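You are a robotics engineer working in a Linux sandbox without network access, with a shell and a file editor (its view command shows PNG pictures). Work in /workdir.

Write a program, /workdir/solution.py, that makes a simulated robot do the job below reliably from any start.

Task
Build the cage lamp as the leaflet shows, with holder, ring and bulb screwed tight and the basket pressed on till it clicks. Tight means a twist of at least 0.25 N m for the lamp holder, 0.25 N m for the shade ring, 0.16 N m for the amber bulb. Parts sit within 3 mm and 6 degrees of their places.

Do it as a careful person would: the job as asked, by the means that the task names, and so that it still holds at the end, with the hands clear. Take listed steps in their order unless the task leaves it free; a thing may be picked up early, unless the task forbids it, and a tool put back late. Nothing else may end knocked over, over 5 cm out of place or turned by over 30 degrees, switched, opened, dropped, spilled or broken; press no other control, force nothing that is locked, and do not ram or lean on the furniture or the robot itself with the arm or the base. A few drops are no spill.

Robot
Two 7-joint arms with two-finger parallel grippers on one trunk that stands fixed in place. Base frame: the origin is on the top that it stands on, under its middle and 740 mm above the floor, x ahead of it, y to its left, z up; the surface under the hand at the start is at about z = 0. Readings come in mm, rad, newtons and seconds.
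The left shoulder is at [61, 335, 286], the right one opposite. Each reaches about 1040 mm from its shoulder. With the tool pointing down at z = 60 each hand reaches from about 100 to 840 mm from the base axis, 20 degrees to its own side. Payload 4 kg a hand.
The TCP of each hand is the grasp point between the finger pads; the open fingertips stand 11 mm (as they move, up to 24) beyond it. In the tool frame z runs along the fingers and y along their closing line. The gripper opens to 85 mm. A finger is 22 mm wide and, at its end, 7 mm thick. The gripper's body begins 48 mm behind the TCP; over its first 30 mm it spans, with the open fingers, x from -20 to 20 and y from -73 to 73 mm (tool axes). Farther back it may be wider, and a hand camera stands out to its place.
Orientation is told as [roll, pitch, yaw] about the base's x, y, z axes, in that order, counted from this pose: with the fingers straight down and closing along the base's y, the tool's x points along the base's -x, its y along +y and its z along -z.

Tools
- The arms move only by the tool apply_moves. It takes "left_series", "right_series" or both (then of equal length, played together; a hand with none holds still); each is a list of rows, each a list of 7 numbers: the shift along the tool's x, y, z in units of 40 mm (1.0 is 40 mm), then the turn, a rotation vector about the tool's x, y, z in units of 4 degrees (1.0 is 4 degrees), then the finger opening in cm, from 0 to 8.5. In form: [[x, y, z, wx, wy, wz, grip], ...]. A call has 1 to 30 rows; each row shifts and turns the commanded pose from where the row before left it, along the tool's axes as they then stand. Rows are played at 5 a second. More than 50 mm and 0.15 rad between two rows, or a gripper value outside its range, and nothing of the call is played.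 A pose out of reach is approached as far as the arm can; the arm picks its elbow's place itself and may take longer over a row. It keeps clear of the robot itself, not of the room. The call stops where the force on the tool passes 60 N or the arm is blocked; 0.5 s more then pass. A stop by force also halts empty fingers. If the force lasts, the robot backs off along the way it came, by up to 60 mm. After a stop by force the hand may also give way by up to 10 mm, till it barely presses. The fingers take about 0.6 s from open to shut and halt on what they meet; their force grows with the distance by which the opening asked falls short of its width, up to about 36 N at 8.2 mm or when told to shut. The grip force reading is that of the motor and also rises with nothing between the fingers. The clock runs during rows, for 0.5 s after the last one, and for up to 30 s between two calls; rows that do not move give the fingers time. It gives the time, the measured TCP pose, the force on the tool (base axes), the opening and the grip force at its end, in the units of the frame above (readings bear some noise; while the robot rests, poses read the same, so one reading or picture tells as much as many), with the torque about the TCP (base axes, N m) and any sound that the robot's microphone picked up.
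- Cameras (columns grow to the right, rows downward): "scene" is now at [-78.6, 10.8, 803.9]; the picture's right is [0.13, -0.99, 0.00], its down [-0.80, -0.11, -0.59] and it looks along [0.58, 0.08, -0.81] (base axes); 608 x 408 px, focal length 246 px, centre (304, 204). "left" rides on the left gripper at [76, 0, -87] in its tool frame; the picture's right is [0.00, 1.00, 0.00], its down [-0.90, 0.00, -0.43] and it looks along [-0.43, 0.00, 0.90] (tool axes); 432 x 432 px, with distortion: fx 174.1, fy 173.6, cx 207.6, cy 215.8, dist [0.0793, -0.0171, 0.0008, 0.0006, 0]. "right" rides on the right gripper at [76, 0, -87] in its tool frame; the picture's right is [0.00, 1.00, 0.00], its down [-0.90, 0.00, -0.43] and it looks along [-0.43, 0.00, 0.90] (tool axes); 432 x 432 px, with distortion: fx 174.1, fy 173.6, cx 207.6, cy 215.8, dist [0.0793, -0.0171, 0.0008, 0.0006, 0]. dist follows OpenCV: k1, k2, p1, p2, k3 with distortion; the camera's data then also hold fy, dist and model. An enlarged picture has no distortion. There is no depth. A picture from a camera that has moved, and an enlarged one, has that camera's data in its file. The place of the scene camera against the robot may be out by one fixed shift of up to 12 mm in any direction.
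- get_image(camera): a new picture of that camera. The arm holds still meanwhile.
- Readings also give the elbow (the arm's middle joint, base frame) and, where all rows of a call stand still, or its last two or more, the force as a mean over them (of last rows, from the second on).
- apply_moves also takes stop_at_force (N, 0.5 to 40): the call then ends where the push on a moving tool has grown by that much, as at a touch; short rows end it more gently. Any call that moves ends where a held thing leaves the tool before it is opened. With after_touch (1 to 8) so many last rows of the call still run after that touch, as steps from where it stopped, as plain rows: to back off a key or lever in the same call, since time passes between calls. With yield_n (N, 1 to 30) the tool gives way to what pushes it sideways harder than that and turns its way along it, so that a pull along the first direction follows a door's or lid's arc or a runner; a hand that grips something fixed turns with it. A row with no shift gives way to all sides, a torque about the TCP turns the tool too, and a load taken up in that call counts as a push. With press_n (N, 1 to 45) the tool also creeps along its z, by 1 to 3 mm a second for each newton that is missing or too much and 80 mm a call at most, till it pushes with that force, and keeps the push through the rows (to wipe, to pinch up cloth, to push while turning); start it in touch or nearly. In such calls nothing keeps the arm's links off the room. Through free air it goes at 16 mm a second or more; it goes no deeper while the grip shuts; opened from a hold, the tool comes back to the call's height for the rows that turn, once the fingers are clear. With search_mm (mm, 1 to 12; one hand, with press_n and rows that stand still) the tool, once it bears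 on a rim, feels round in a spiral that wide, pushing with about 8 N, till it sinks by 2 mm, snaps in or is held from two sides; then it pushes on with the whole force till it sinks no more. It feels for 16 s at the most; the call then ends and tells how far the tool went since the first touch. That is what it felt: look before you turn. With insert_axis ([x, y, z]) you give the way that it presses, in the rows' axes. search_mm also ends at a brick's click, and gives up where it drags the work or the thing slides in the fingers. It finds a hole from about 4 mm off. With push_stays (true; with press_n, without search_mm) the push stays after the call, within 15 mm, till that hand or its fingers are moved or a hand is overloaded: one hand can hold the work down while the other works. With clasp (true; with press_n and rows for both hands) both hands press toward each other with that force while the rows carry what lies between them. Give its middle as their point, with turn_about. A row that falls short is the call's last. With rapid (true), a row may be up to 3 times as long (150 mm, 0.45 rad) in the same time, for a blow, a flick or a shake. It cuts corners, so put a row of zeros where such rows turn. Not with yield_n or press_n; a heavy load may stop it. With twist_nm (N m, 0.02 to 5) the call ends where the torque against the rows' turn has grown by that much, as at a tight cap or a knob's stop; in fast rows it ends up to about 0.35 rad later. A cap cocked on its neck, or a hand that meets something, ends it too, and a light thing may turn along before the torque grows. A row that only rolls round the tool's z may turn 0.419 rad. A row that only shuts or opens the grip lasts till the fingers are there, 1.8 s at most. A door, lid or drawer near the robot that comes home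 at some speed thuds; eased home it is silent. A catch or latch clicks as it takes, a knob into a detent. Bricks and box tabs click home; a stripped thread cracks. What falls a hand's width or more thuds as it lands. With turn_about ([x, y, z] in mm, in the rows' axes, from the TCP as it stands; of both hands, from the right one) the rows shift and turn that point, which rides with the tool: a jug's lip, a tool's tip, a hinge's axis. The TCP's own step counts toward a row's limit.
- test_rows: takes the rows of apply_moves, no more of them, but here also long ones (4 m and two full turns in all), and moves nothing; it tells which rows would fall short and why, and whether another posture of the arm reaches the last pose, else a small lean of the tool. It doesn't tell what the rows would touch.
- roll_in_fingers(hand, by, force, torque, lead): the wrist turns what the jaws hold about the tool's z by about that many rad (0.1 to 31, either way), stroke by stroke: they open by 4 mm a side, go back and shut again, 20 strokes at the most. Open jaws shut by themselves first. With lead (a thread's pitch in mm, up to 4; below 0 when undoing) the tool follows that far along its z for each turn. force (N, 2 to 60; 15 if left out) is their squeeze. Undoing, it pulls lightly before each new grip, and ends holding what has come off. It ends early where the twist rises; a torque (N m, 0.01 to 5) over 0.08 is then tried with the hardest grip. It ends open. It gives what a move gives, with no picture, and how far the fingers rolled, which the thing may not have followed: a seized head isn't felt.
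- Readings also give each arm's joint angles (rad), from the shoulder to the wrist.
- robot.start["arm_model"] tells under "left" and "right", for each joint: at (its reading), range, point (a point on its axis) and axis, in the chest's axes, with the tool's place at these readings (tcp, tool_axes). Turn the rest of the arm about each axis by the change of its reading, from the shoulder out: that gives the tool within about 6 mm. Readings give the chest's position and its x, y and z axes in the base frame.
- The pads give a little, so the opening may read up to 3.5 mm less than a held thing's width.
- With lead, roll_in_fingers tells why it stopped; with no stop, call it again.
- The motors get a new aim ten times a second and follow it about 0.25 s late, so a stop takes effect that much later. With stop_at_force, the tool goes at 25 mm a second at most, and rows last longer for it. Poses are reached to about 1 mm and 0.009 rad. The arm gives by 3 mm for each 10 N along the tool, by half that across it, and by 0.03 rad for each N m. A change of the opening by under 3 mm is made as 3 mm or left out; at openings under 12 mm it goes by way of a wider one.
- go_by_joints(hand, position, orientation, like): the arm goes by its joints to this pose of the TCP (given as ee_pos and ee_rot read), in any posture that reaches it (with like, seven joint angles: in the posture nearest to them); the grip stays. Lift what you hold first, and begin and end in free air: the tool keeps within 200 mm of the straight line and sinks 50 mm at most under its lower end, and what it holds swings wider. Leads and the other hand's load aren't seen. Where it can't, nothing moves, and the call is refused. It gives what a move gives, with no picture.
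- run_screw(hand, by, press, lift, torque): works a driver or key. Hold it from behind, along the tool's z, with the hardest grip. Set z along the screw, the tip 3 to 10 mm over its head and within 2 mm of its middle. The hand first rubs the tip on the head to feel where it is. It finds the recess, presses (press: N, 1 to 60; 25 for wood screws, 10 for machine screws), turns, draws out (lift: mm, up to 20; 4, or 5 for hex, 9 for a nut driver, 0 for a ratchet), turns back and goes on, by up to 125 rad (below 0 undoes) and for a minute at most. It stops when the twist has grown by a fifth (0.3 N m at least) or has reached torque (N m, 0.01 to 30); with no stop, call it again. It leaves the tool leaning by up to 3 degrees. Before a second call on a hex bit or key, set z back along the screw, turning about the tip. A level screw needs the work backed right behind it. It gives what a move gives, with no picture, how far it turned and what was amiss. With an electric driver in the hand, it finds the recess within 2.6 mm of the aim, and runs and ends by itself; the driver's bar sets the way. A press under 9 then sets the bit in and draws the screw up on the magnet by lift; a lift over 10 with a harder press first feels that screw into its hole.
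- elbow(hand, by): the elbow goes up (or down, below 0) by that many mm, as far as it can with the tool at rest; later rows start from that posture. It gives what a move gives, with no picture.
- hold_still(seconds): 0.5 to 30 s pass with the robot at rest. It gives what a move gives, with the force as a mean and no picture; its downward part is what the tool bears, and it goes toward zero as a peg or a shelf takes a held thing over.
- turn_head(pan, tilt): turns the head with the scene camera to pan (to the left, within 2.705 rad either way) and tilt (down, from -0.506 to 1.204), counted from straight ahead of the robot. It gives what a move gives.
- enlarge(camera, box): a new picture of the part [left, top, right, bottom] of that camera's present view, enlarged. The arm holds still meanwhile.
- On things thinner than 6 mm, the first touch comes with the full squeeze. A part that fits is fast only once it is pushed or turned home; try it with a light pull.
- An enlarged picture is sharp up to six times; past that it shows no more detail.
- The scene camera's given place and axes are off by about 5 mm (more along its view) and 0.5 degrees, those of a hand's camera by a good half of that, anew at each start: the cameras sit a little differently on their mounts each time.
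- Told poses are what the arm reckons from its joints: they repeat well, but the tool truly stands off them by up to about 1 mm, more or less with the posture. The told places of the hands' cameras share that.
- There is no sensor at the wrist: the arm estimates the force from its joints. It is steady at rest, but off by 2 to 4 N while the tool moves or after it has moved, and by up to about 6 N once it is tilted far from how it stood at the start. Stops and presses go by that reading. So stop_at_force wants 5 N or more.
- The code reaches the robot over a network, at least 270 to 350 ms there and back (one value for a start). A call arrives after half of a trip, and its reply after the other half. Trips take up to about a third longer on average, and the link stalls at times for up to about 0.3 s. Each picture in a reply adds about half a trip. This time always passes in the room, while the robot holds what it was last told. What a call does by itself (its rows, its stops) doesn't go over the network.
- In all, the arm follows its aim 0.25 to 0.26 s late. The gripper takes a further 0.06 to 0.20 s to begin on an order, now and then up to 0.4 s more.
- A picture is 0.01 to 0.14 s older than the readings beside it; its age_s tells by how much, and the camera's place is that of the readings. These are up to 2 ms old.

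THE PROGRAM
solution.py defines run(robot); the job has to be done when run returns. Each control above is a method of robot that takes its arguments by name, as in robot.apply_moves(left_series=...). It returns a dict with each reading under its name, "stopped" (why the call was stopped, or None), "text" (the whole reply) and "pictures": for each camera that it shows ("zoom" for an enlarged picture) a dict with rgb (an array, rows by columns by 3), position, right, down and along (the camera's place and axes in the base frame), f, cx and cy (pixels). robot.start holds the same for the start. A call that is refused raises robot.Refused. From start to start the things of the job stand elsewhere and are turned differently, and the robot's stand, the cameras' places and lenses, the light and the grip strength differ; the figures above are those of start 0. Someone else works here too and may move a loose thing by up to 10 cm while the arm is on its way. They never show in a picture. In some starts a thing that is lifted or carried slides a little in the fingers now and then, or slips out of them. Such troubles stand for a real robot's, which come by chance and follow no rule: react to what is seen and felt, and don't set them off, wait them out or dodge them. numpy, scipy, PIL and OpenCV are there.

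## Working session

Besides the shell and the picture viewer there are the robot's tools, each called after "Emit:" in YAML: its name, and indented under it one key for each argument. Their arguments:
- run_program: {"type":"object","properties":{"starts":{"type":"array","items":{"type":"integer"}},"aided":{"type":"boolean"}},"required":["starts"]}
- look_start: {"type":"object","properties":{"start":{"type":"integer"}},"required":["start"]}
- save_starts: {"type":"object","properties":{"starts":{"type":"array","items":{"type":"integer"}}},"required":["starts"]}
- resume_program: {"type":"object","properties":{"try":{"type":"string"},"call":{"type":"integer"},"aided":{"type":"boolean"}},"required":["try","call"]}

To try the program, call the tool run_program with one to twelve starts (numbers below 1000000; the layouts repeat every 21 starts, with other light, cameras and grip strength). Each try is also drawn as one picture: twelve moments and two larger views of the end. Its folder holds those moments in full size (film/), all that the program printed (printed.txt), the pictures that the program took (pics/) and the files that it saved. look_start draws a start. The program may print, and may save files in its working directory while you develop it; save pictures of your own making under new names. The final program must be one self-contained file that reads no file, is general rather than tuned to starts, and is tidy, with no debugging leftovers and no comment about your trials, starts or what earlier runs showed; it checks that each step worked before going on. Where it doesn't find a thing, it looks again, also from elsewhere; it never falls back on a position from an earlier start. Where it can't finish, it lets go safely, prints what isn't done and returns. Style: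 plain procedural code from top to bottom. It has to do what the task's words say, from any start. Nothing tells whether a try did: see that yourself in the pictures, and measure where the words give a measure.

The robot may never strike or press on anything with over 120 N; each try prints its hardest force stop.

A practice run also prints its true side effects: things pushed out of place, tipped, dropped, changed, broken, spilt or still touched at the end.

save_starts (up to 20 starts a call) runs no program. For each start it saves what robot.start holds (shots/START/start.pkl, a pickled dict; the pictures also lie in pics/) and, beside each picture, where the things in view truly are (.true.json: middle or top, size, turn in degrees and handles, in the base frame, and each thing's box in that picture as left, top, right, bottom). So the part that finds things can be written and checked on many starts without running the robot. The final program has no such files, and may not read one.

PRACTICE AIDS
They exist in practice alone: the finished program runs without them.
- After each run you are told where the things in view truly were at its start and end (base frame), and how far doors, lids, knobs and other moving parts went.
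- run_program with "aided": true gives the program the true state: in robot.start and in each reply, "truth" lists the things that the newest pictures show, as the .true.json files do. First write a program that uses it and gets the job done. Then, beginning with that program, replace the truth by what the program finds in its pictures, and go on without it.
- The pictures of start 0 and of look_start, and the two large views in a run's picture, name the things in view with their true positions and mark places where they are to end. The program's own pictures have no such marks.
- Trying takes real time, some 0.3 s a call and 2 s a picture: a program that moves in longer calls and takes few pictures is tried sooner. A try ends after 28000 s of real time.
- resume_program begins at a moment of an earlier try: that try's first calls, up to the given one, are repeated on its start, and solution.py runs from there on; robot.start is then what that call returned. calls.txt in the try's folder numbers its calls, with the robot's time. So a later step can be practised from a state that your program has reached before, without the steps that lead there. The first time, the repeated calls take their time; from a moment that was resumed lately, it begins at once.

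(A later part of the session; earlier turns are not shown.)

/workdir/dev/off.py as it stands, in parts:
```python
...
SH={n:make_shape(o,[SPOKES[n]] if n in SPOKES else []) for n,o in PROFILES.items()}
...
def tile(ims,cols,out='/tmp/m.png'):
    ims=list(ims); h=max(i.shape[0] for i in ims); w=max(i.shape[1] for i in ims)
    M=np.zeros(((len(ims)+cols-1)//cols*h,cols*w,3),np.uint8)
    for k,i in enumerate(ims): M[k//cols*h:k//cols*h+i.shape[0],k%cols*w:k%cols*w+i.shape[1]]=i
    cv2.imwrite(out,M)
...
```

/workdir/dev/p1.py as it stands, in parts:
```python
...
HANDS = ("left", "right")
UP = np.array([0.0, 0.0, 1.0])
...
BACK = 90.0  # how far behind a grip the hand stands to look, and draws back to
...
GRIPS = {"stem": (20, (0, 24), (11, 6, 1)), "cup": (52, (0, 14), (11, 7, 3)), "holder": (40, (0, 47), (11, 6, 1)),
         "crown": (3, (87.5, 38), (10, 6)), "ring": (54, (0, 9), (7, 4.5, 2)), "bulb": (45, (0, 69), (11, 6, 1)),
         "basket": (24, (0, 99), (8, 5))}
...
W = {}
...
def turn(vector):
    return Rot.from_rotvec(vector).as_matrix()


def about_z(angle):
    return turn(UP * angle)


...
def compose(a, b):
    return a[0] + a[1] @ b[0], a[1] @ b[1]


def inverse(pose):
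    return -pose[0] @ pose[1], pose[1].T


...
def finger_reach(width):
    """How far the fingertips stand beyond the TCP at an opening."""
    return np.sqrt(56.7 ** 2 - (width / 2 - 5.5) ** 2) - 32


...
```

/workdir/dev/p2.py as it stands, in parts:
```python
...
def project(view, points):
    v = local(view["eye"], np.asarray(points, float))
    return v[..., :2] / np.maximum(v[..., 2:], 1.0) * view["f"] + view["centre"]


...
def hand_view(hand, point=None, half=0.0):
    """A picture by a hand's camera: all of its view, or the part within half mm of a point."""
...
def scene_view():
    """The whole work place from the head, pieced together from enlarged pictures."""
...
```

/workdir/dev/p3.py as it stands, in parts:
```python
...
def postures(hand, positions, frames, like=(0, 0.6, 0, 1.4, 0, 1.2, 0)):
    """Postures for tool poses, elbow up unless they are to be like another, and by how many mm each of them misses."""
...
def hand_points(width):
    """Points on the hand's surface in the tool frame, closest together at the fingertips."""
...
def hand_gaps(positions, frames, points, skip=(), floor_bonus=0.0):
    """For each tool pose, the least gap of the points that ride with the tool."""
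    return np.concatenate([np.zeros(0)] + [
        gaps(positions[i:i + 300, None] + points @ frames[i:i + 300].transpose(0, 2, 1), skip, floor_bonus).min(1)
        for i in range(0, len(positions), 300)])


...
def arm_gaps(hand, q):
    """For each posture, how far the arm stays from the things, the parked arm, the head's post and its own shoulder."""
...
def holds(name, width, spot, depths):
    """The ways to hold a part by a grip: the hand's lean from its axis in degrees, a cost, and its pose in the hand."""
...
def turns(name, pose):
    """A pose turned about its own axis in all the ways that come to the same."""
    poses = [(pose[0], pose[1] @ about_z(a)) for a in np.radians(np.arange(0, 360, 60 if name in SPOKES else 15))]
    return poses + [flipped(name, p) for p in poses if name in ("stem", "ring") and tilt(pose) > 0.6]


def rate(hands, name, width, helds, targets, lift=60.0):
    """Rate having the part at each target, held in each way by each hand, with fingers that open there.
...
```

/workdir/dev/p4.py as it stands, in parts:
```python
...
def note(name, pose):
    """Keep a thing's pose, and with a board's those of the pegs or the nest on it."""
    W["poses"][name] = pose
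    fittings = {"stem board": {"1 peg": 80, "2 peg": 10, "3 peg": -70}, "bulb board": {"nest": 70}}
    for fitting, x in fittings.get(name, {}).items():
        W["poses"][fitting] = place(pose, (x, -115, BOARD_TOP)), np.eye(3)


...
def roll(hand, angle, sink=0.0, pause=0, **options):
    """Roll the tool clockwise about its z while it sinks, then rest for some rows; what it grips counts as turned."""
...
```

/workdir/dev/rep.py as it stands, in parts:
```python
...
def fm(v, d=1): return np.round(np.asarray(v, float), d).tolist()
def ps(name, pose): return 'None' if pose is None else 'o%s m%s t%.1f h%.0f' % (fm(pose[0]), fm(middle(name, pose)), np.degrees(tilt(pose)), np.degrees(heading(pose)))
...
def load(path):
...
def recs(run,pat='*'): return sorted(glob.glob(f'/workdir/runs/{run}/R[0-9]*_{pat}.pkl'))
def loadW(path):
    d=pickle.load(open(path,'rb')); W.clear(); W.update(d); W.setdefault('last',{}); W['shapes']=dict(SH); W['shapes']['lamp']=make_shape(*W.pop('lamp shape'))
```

```bash
cd /workdir && export OMP_NUM_THREADS=1 OPENBLAS_NUM_THREADS=1 && grep -A12 "= survey" runs/025_start136/log.txt | cut -c1-150; cat > /tmp/a6.py <<'EOF'
exec(open('/workdir/dev/rep.py').read())
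loadW('/workdir/runs/025_start136/W0242.pkl')
print(ps('bulb',W['poses']['bulb']))
for h in (94,-86):
    ax=about_z(np.radians(h))@turn([0,np.pi/2,0]); W['poses']['bulb']=np.array([896,197,31.6])-ax@SH['bulb']['middle'],ax
    ways=holds('bulb',*GRIPS['bulb'])
    for o in rate(HANDS,'bulb',45,[w[2] for w in ways],turns('bulb',W['poses']['bulb']))[:6]: print(h,'%.1f'%o[0],o[1],ways[o[2]][:2],fm(o[3][0]),fm(o[3][1][:,2],2),o[4])
R=load(recs('025_start136','locate')[4]); print(R['args']); v=hand_view('left'); ims=[v['rgb'][:,:,::-1]]
R=load(recs('025_start136','survey_table')[0]); v=scene_view(); u=project(v,np.array([860,200,20.])).astype(int); ims.append(cv2.resize(v['rgb'][max(u[1]-70,0):u[1]+70,u[0]-100:u[0]+100,::-1],None,fx=3,fy=3))
tile(ims,2)
EOF
python3 /tmp/a6.py
```

```text
= survey_table R001_survey_table 
    lamp o[428.3, 43.3, 0.0] m[428.3, 43.3, 55.0] t0.0 h60 TRUE lamp [439.0, 36.0, 45.0] y-120.0 t0
    leaflet o[288.0, 244.0, 0.0] m[288.0, 244.0, 0.0] t0.0 h49 TRUE leaflet [295.0, 234.0, 133.0] y49.0 t0
    stem board o[302.8, -168.0, 0.0] m[302.8, -168.0, 0.0] t0.0 h46 TRUE stem board [312.0, -178.0, 11.0] y46.0 t0
    bulb board o[698.8, 215.8, 0.0] m[698.8, 215.8, 0.0] t0.0 h49 
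    crown o[265.0, -131.7, 4.5] m[265.0, -131.7, 26.0] t0.0 h0 TRUE crown [273.0, -139.0, 30.0] y46.0 t0
    basket o[665.0, 253.3, 4.5] m[665.0, 253.3, 56.5] t0.0 h0 TRUE basket [669.0, 244.0, 61.0] y50.0 t0
    holder o[330.0, -335.0, 4.5] m[330.0, -335.0, 33.6] t0.0 h0 TRUE holder [342.0, -343.0, 38.0] y-168.0 t0
    bulb o[888.3, 254.5, 27.1] m[888.3, 205.0, 27.1] t90.0 h-90 TRUE bulb [896.0, 197.0, 32.0] y94.0 t90
    ring o[698.3, 70.0, 4.5] m[698.3, 70.0, 11.0] t0.0 h0 TRUE ring [707.0, 63.0, 16.0] y-99.0 t0
    cup o[418.3, -178.3, 4.5] m[418.3, -178.3, 16.0] t0.0 h0 TRUE cup [425.0, -185.0, 21.0] y101.0 t0
    stem o[465.0, -216.7, 4.5] m[465.0, -216.7, 22.5] t0.0 h0 TRUE stem [475.0, -223.0, 27.0] y-48.0 t0
> calibrate left call 15
o[888.3, 254.5, 27.1] m[888.3, 205.0, 27.1] t90.0 h-90
94 3.7 left (60, 2) [884.8, 226.3, 47.4] [0.47, -0.47, -0.75] 55.0
94 3.7 left (60, 2.5) [884.8, 226.3, 47.4] [0.47, -0.47, -0.75] 55.0
94 4.1 left (75, 2) [884.1, 221.2, 49.2] [0.5, -0.22, -0.84] 55.0
94 4.2 left (90, 2) [884.1, 215.7, 49.9] [0.5, 0.03, -0.87] 55.0
94 4.4 left (75, 2.5) [884.1, 221.2, 49.2] [0.5, -0.22, -0.84] 55.0
94 4.7 left (90, 2.5) [884.1, 215.7, 49.9] [0.5, 0.03, -0.87] 55.0
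-86 4.2 left (90, 2.5) [886.8, 176.8, 49.9] [0.5, 0.03, -0.87] 55.0
-86 4.7 left (90, 2) [886.8, 176.8, 49.9] [0.5, 0.03, -0.87] 55.0
('right', 'crown')
```

View /tmp/m.png

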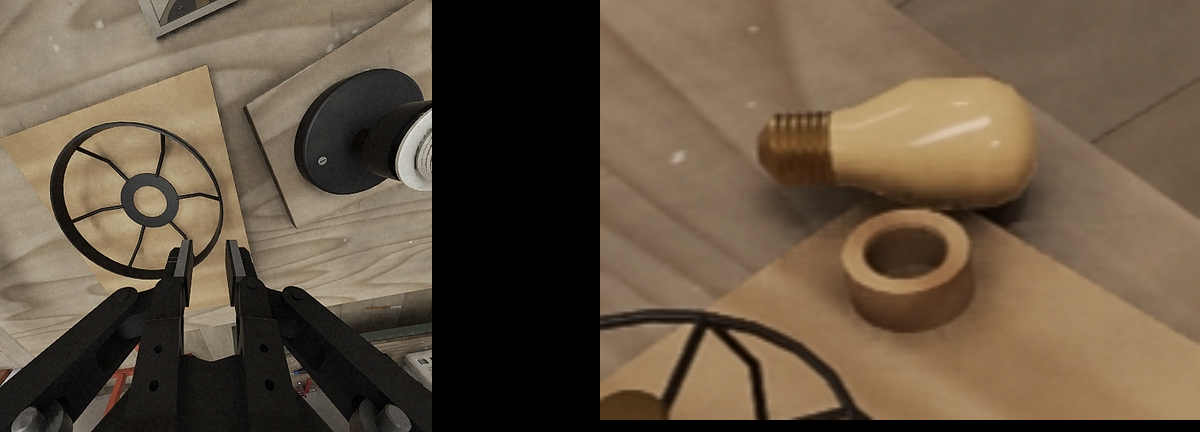

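```bash
cd /workdir && export OMP_NUM_THREADS=1 OPENBLAS_NUM_THREADS=1 && cat > /tmp/a7.py <<'EOF'
exec(open('/workdir/dev/rep.py').read())
loadW('/workdir/runs/025_start136/W0360.pkl')
note('bulb board',(np.array([711,209,0.]),about_z(np.radians(50))))
rng=np.random.default_rng(0); name='bulb'
for width,(z0,z1) in ((45,(56,82)),(25,(7.6,26.6))):
  N=40000; lean=np.radians(rng.uniform(20,150,N)); roll=rng.uniform(-1.1,1.1,N)+np.pi*0; z=rng.uniform(z0-8,z1+8,N); d=rng.uniform(-3,11,N)
  s=np.linspace(z0,z1,27)[None]-z[:,None]; back=d[:,None]+s*np.cos(lean)[:,None]; ok=(np.abs(s*np.sin(lean)[:,None])<10)&(back>2.5)
  cont=ok.sum(1)*(z1-z0)/26; k=cont>5; lean,roll,z,d,cont=lean[k],roll[k],z[k],d[k],cont[k]
  P=[];Rr=[]
  for l,r,zz,dd in zip(lean,roll,z,d):
    axes=turn([0,l,0])*[1,-1,-1]; held=UP*(finger_reach(width)-dd)-axes@[0,0,zz],axes
    b=W['poses']['bulb']; t=compose((b[0],b[1]@about_z(r)),inverse(held))
    if t[1][2,2]>0: t=compose((b[0],b[1]@about_z(r+np.pi)),inverse(held))
    P.append(t[0]);Rr.append(t[1])
  p=np.array(P);R=np.array(Rr)
  g=hand_gaps(p,R,hand_points(width),[name]); k=g>1; p,R,g,lean,roll,z,d,cont=[a[k] for a in (p,R,g,lean,roll,z,d,cont)]
  q,miss=postures('left',np.vstack([p,p-BACK*R[:,:,2],p+60*UP]),np.vstack([R,R,R])); ag=arm_gaps('left',q).reshape(3,-1).min(0)
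  k=(miss.reshape(3,-1).max(0)<1)&(ag>0); p,R,g,lean,roll,z,d,cont,ag=[a[k] for a in (p,R,g,lean,roll,z,d,cont,ag)]
  gs=np.array([np.minimum(hand_gaps(p,R,hand_points(width+2*pl),[name]),pl) for pl in (2,3,4,5)]); m=gs.max(0)
  print(width,len(p))
  for i in np.argsort(-m)[:10]: print('  m %.1f play %d lean %.0f roll %.0f z %.0f d %.1f cont %.0f'%(m[i],gs[:,i].argmax()+2,np.degrees(lean[i]),np.degrees(roll[i]),z[i],d[i],cont[i]),fm(R[i,:,2],2),'ag %.0f'%ag[i])
EOF
python3 /tmp/a7.py
```

```text
45 50
  m 3.0 play 3 lean 56 roll 51 z 88 d 8.5 cont 6 [0.63, 0.38, -0.68] ag 7
  m 3.0 play 3 lean 60 roll 45 z 88 d 8.7 cont 7 [0.6, 0.29, -0.74] ag 14
  m 2.2 play 3 lean 52 roll 53 z 84 d 7.1 cont 6 [0.62, 0.44, -0.65] ag 4
  m 2.0 play 3 lean 59 roll 46 z 86 d 10.9 cont 8 [0.61, 0.32, -0.73] ag 10
  m 2.0 play 2 lean 64 roll 54 z 85 d 7.5 cont 9 [0.72, 0.26, -0.65] ag 20
  m 2.0 play 2 lean 56 roll 57 z 82 d 5.8 cont 6 [0.68, 0.41, -0.61] ag 9
  m 2.0 play 2 lean 52 roll 55 z 84 d 6.9 cont 6 [0.63, 0.45, -0.63] ag 5
  m 2.0 play 2 lean 55 roll 54 z 85 d 8.6 cont 8 [0.66, 0.4, -0.64] ag 7
  m 2.0 play 2 lean 59 roll 54 z 86 d 8.8 cont 8 [0.68, 0.35, -0.64] ag 11
  m 1.9 play 2 lean 52 roll 53 z 81 d 7.0 cont 9 [0.61, 0.44, -0.65] ag 4
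25 34
  m 1.4 play 2 lean 91 roll 19 z 5 d 2.7 cont 7 [0.34, -0.32, -0.89] ag 8
  m 1.4 play 2 lean 80 roll 23 z 6 d 3.2 cont 9 [0.39, -0.12, -0.91] ag 12
  m 1.2 play 2 lean 78 roll 22 z 6 d 3.5 cont 10 [0.37, -0.09, -0.92] ag 8
  m 1.1 play 2 lean 96 roll 20 z 27 d 2.6 cont 10 [0.35, -0.4, -0.85] ag 11
  m 1.1 play 2 lean 92 roll 20 z 27 d 2.4 cont 7 [0.36, -0.32, -0.88] ag 6
  m 0.9 play 2 lean 93 roll 18 z 23 d 2.4 cont 7 [0.32, -0.35, -0.88] ag 4
  m 0.9 play 2 lean 95 roll 19 z 10 d 4.9 cont 13 [0.33, -0.38, -0.86] ag 0
  m 0.8 play 2 lean 102 roll 21 z 11 d 3.1 cont 7 [0.37, -0.48, -0.79] ag 8
  m 0.8 play 2 lean 95 roll 20 z 21 d 3.4 cont 16 [0.35, -0.38, -0.86] ag 10
  m 0.8 play 2 lean 108 roll 26 z 22 d 1.7 cont 8 [0.43, -0.55, -0.71] ag 17
```

```bash
cd /workdir && ls && wc -l dev/*.py && cat mk.sh mkrs.sh && cat dev/p1.py
```

```text
__pycache__
dev
mk.sh
mkrs.sh
pics
runs
shots
solution.py
src
start0
tab.py
   136 dev/core1.py
    55 dev/e1.py
   103 dev/e2.py
    19 dev/e3.py
    81 dev/fit1.py
    57 dev/geo.py
    29 dev/kin0.py
    48 dev/lib0.py
    88 dev/mock.py
    10 dev/mont.py
    22 dev/off.py
   239 dev/p1.py
   436 dev/p2.py
   400 dev/p3.py
   539 dev/p4.py
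    29 dev/rep.py
    11 dev/rs.py
   101 dev/tail.py
    16 dev/x1.py
    11 dev/x2.py
  2430 total
#!/bin/bash
# mk.sh [extra dev files]
cd /workdir; (cat dev/p1.py; echo; echo; cat dev/p2.py; echo; echo; cat dev/p3.py; echo; echo; cat dev/p4.py; for f in "$@"; do cat dev/$f.py; done) > solution.py; python3 -m py_compile solution.py && wc -l solution.py
#!/bin/bash
# mkrs.sh run_folder call part [python after restore]
cd /workdir; cat > dev/rs.py <<EOF


def begin(robot):
    restore(robot, '/workdir/runs/$1/W%04d.pkl' % $2)
    $4
def clear_view(): pass
def survey_table(): pass
def calibrate(hand): pass
_mount2 = mount
def mount(name):
    if list(STEPS).index(name) >= list(STEPS).index('$3'): _mount2(name)
EOF
./mk.sh tail rs
"""Build the cage lamp: stem, cup, holder, crown, ring, bulb and basket, in that order.

Lengths are in mm and angles in rad. A pose is a pair (origin, axes) in the base frame; a part's origin is the
middle of its underside, its z is its axis and its x points along a spoke (on the lamp: toward a screw).
"""
import cv2
import numpy as np
from scipy.optimize import least_squares
from scipy.spatial.transform import Rotation as Rot

HANDS = ("left", "right")
UP = np.array([0.0, 0.0, 1.0])
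DOWN_TOOL = np.diag([-1.0, 1.0, -1.0])
CAMERA_AT = np.array([76.0, 0.0, -87.0])
BOARD_TOP = 9.0
NEAREST = 100.0  # nothing of the job lies nearer to the robot's own front than this x
BACK = 90.0  # how far behind a grip the hand stands to look, and draws back to
CRUISE = 125.0  # the height above which longer ways pass over any loose part, wherever it may have been put
BLACK, WHITE, BRASS, AMBER, WOOD = range(5)

# The turned things, each as closed outlines of (radius, height) with their material.
PROFILES = {
    "lamp": [(BLACK, [(0, 20), (55, 20), (55, 39.5), (52.5, 42), (0, 42)]),
             (WHITE, [(0, 42), (4.9, 42), (4.9, 87), (4.1, 90), (0, 90)])],
    "stem": [(BRASS, [(6.6, 0), (10, 0), (10, 36), (6.6, 36), (5.5, 33.6), (5.5, 2.4)])],
    "cup": [(BLACK, [(5.5, 0), (26, 0), (26, 23), (23.4, 23), (22.5, 3), (5.5, 3)])],
    "holder": [(WHITE, [(5, 0), (17.5, 0), (19.5, 2), (19.5, 27.2), (27.6, 27.2), (27.6, 29.3), (19.2, 29.3), (20.2, 32),
                        (20.2, 54.2), (18.5, 58.3), (15, 58.3), (13.8, 56), (13.8, 34.6), (0, 34.6), (0, 10), (5, 10)]),
               (BRASS, [(13.7, 37), (14.6, 37), (14.6, 55.5), (13.7, 55.5)])],
    "crown": [(BLACK, [(20.8, 0), (36.1, 0), (36.1, 2.1), (20.8, 2.1)]),
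              (BLACK, [(86.3, 27.5), (88.8, 27.5), (88.8, 42.9), (86.3, 42.9)])],
    "ring": [(BRASS, [(21.7, 0), (27, 0), (27, 13), (21.7, 13), (20.4, 10.1), (20.4, 2.9)])],
    "bulb": [(BRASS, [(0, 0), (5, 0), (12.6, 7.6), (12.6, 26.6), (0, 26.6)]),
             (AMBER, [(0, 26.6), (12.6, 26.6), (14.1, 35.8), (22.6, 55.9), (22.6, 82), (19.1, 90.9), (11.2, 96.9),
                      (0, 99)])],
    "basket": [(BLACK, [(89.5, 0), (93.2, 0), (93.2, 11.8), (85, 11.8), (85, 8), (89.5, 8)]),
               (BLACK, [(68, 82), (68, 84), (67, 85), (65, 85), (64, 84), (64, 82), (65, 81), (67, 81)]),
               (BRASS, [(0, 81), (12, 81), (12, 102), (10, 104), (0, 104)])],
    "peg": [(BRASS, [(0, 0), (3.5, 0), (3.5, 12), (0, 12)])],
    "nest": [(WOOD, [(14.5, 0), (22.5, 0), (22.5, 18), (14.5, 18)])],
}
# The path of each of the six wire spokes.
SPOKES = {"crown": [(36, 2), (62, 5), (87, 29)], "basket": [(90, 11), (95, 45), (66, 83), (12, 85)]}
# The flat-sided things, as half their width and their corners (y, z) seen from the side.
BLOCKS = {
    "lamp": (80, [(-80, 0), (80, 0), (80, 20), (-80, 20)]),
    "board": (120, [(-160, 0), (160, 0), (160, 9), (-160, 9)]),
    "leaflet": (220, [(-110, 0), (110, 0), (70, 275), (45, 275)]),
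}
# The tilts in degrees at which a loose part rests on a level top, and those at which it may lean on something.
FLAT_RESTS = {"lamp": (0,), "stem": (0, 90), "cup": (0, 90, 180), "holder": (0, 71, 107, 180), "crown": (0, 180),
              "ring": (0,), "bulb": (90,), "basket": (0,)}
LEANING_RESTS = {"stem": (50,), "cup": (18,), "ring": (14,), "bulb": (75, 105, 0)}

# How a part is held: its width there, the spot (y, z) between the pads, and how far the fingertips may go past it.
GRIPS = {"stem": (20, (0, 24), (11, 6, 1)), "cup": (52, (0, 14), (11, 7, 3)), "holder": (40, (0, 47), (11, 6, 1)),
         "crown": (3, (87.5, 38), (10, 6)), "ring": (54, (0, 9), (7, 4.5, 2)), "bulb": (45, (0, 69), (11, 6, 1)),
         "basket": (24, (0, 99), (8, 5))}
# Other grips, by which a part that is hemmed in can be brought to a free place.
SPARE_GRIPS = {"cup": (6, (23.1, 18), (8, 5)), "holder": (39, (0, 13), (9, 5, 1)), "ring": (10, (22.1, 9), (6, 3)),
               "bulb": (25, (0, 16), (9, 5, 2))}
# The parts in the leaflet's order, with the height of the underside where each may first meet the lamp on its way
# down, where it comes to rest, and where it is in the end.
STEPS = {"stem": (90, 42, 42), "cup": (90, 78, 78), "holder": (101, 86, 82), "crown": (140, 111.5, 111.5),
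         "ring": (140, 122, 114.3), "bulb": (140, 129.5, 118.6), "basket": (156, 149.5, 148)}
# The threads: turns to the seat, the height of the fingertips, a twist (N m) above that of the free thread, and by how
# much in sum the readings have to pass that twist before the part counts as tight.
THREADS = {"holder": (4, 122, 0.22, 1.8), "ring": (3, 122, 0.25, 0.55), "bulb": (3, 178, 0.3, 0.5)}

W = {}


class Trouble(Exception):
    """A step did not work."""


# ---------------------------------------------------------------- geometry

def unit(v):
    v = np.asarray(v, float)
    return v / np.maximum(np.linalg.norm(v, axis=-1, keepdims=True), 1e-9)


def turn(vector):
    return Rot.from_rotvec(vector).as_matrix()


def about_z(angle):
    return turn(UP * angle)


def angle_between(A, B):
    return Rot.from_matrix(A.T @ B).magnitude()


def is_near(a, b, shift, angle):
    return np.linalg.norm(a[0] - b[0]) < shift and angle_between(a[1], b[1]) < angle


def compose(a, b):
    return a[0] + a[1] @ b[0], a[1] @ b[1]


def inverse(pose):
    return -pose[0] @ pose[1], pose[1].T


def place(pose, points):
    return pose[0] + np.asarray(points, float) @ pose[1].T


def local(pose, points):
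    return (points - pose[0]) @ pose[1]


def tilt(pose):
    return np.arccos(np.clip(pose[1][2, 2], -1, 1))


def heading(pose):
    return np.arctan2(pose[1][1, 0], pose[1][0, 0])


def grid(centre, reach, pitch):
    """Points of a level square grid within reach of the centre."""
    steps = np.arange(-int(reach / pitch), int(reach / pitch) + 1) * pitch
    x, y = [a.ravel() for a in np.meshgrid(steps, steps)]
    return (centre + np.c_[x, y, 0 * x])[np.hypot(x, y) <= reach + 1e-6]


def along(corners, pitch):
    """Evenly spaced points on the line through the corners."""
    corners = np.asarray(corners, float)
    return np.vstack([np.linspace(a, b, int(np.ceil(np.linalg.norm(b - a) / pitch)) + 1)
                      for a, b in zip(corners, corners[1:])])


def make_shape(outlines, wires):
    """Tables over (radius, height), in quarter mm: material, distance to the thing, and that with its spokes."""
    loops = [np.array(loop, float) for _, loop in outlines]
    corners = np.vstack(loops)
    radius, height = corners.max(0)
    paint = np.zeros((int(height + 80) * 4, int(radius + 50) * 4), np.uint8)
    for (material, _), loop in zip(outlines, loops):
        loop = np.where(loop[:, :1] == 0, loop - [2, 0], loop)
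        cv2.fillPoly(paint, [np.round((loop + [0, 40]) * 4).astype(np.int32)], material + 1)
    bulk = paint.copy()
    for wire in wires:
        cv2.polylines(bulk, [np.round((np.array(wire) + [0, 40]) * 4).astype(np.int32)], False, 1, 16)
    outside, inside, around = [cv2.distanceTransform(mask.astype(np.uint8), cv2.DIST_L2, 5) / 4
                               for mask in (paint == 0, paint > 0, bulk == 0)]
    middle = (height + corners[:, 1].min()) / 2
    return dict(outlines=outlines, wires=wires, loops=loops, corners=corners, paint=paint, middle=UP * middle,
                skin=outside - np.maximum(inside - 0.25, 0), bulk=around - inside,
                size=np.linalg.norm(corners - [0, middle], axis=1).max())


def moved(outlines, rise):
    return [(material, np.add(loop, [0, rise])) for material, loop in outlines]


def lookup(table, points):
    """A shape's table at points in the shape's frame; past the table's rim the rest of the way is added."""
    r, z = np.hypot(points[..., 0], points[..., 1]) * 4, (points[..., 2] + 40) * 4
    col, row = np.minimum(r, table.shape[1] - 1), np.clip(z, 0, table.shape[0] - 1)
    return table[(row + 0.5).astype(int), (col + 0.5).astype(int)] + np.hypot(r - col, z - row) / 4


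def kind(name):
    return name.split()[-1]


def middle(name, pose):
    return place(pose, W["shapes"][kind(name)]["middle"]) if kind(name) in W["shapes"] else pose[0]


def lowest(name, pose):
    """The height of a turned thing's lowest point."""
    corners = W["shapes"][name]["corners"]
    return pose[0][2] + (corners[:, 1] * np.cos(tilt(pose)) - corners[:, 0] * np.sin(tilt(pose))).min()


def distance(name, pose, points):
    """How far the points are from a thing."""
    inner = local(pose, points)
    far = np.full(points.shape[:-1], np.inf)
    if kind(name) in W["shapes"]:
        far = lookup(W["shapes"][kind(name)]["bulk"], inner)
    if kind(name) in BLOCKS:
        half, side = BLOCKS[kind(name)]
        normals = unit((np.roll(side, -1, 0) - side)[:, ::-1] * [1, -1])
        across = (inner[..., 1:] @ normals.T - (normals * side).sum(1)).max(-1)
        far = np.minimum(far, np.maximum(across, np.abs(inner[..., 0]) - half))
    return far


def finger_reach(width):
    """How far the fingertips stand beyond the TCP at an opening."""
    return np.sqrt(56.7 ** 2 - (width / 2 - 5.5) ** 2) - 32


def hand_blocks(width):
    """The hand as blocks of eight corners in the tool frame: eight for the fingers, then palm, camera and wrist."""
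    tip, y = finger_reach(width), width / 2
    finger = [(tip, -11, 11, y, y + 7), (tip - 12, -11, 11, y, y + 12), (tip - 38, -11, 11, y, y + 14),
              (tip - 55, -20, 20, y - 4, y + 31), (-94, -20, 20, 0, 66)]
    pairs = [(a, b, side) for side in (1, -1) for a, b in zip(finger, finger[1:])]
    for front, back, *span in ((-50, -98, -30, 30, -36, 36), (-80, -126, -52, 107, -21, 21),
                               (-126, -182, -42, 85, -45, 45), (-182, -310, -42, 42, -42, 42)):
        pairs.append(((front, *span), (back, *span), 1))
    return np.array([[(x, side * y, z) for z, x0, x1, y0, y1 in (a, b) for x in (x0, x1) for y in (y0, y1)]
                     for a, b, side in pairs])


# ---------------------------------------------------------------- readings

def call(control, **args):
    try:
        reply = getattr(W["robot"], control)(**args)
    except W["robot"].Refused as refusal:
        raise Trouble(f"the robot refused a call ({refusal})") from refusal
    if "left_ee_pos" in reply:
        W["now"] = reply
    return reply


def tool(hand):
    return (np.array(W["now"][hand + "_ee_pos"], float),
            Rot.from_euler("xyz", W["now"][hand + "_ee_rot"]).as_matrix() @ DOWN_TOOL)


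def joints(hand):
    return np.array(W["now"][hand + "_joint angles"], float)


def opening(hand):
    return W["now"][hand + "_gripper_width"]
```

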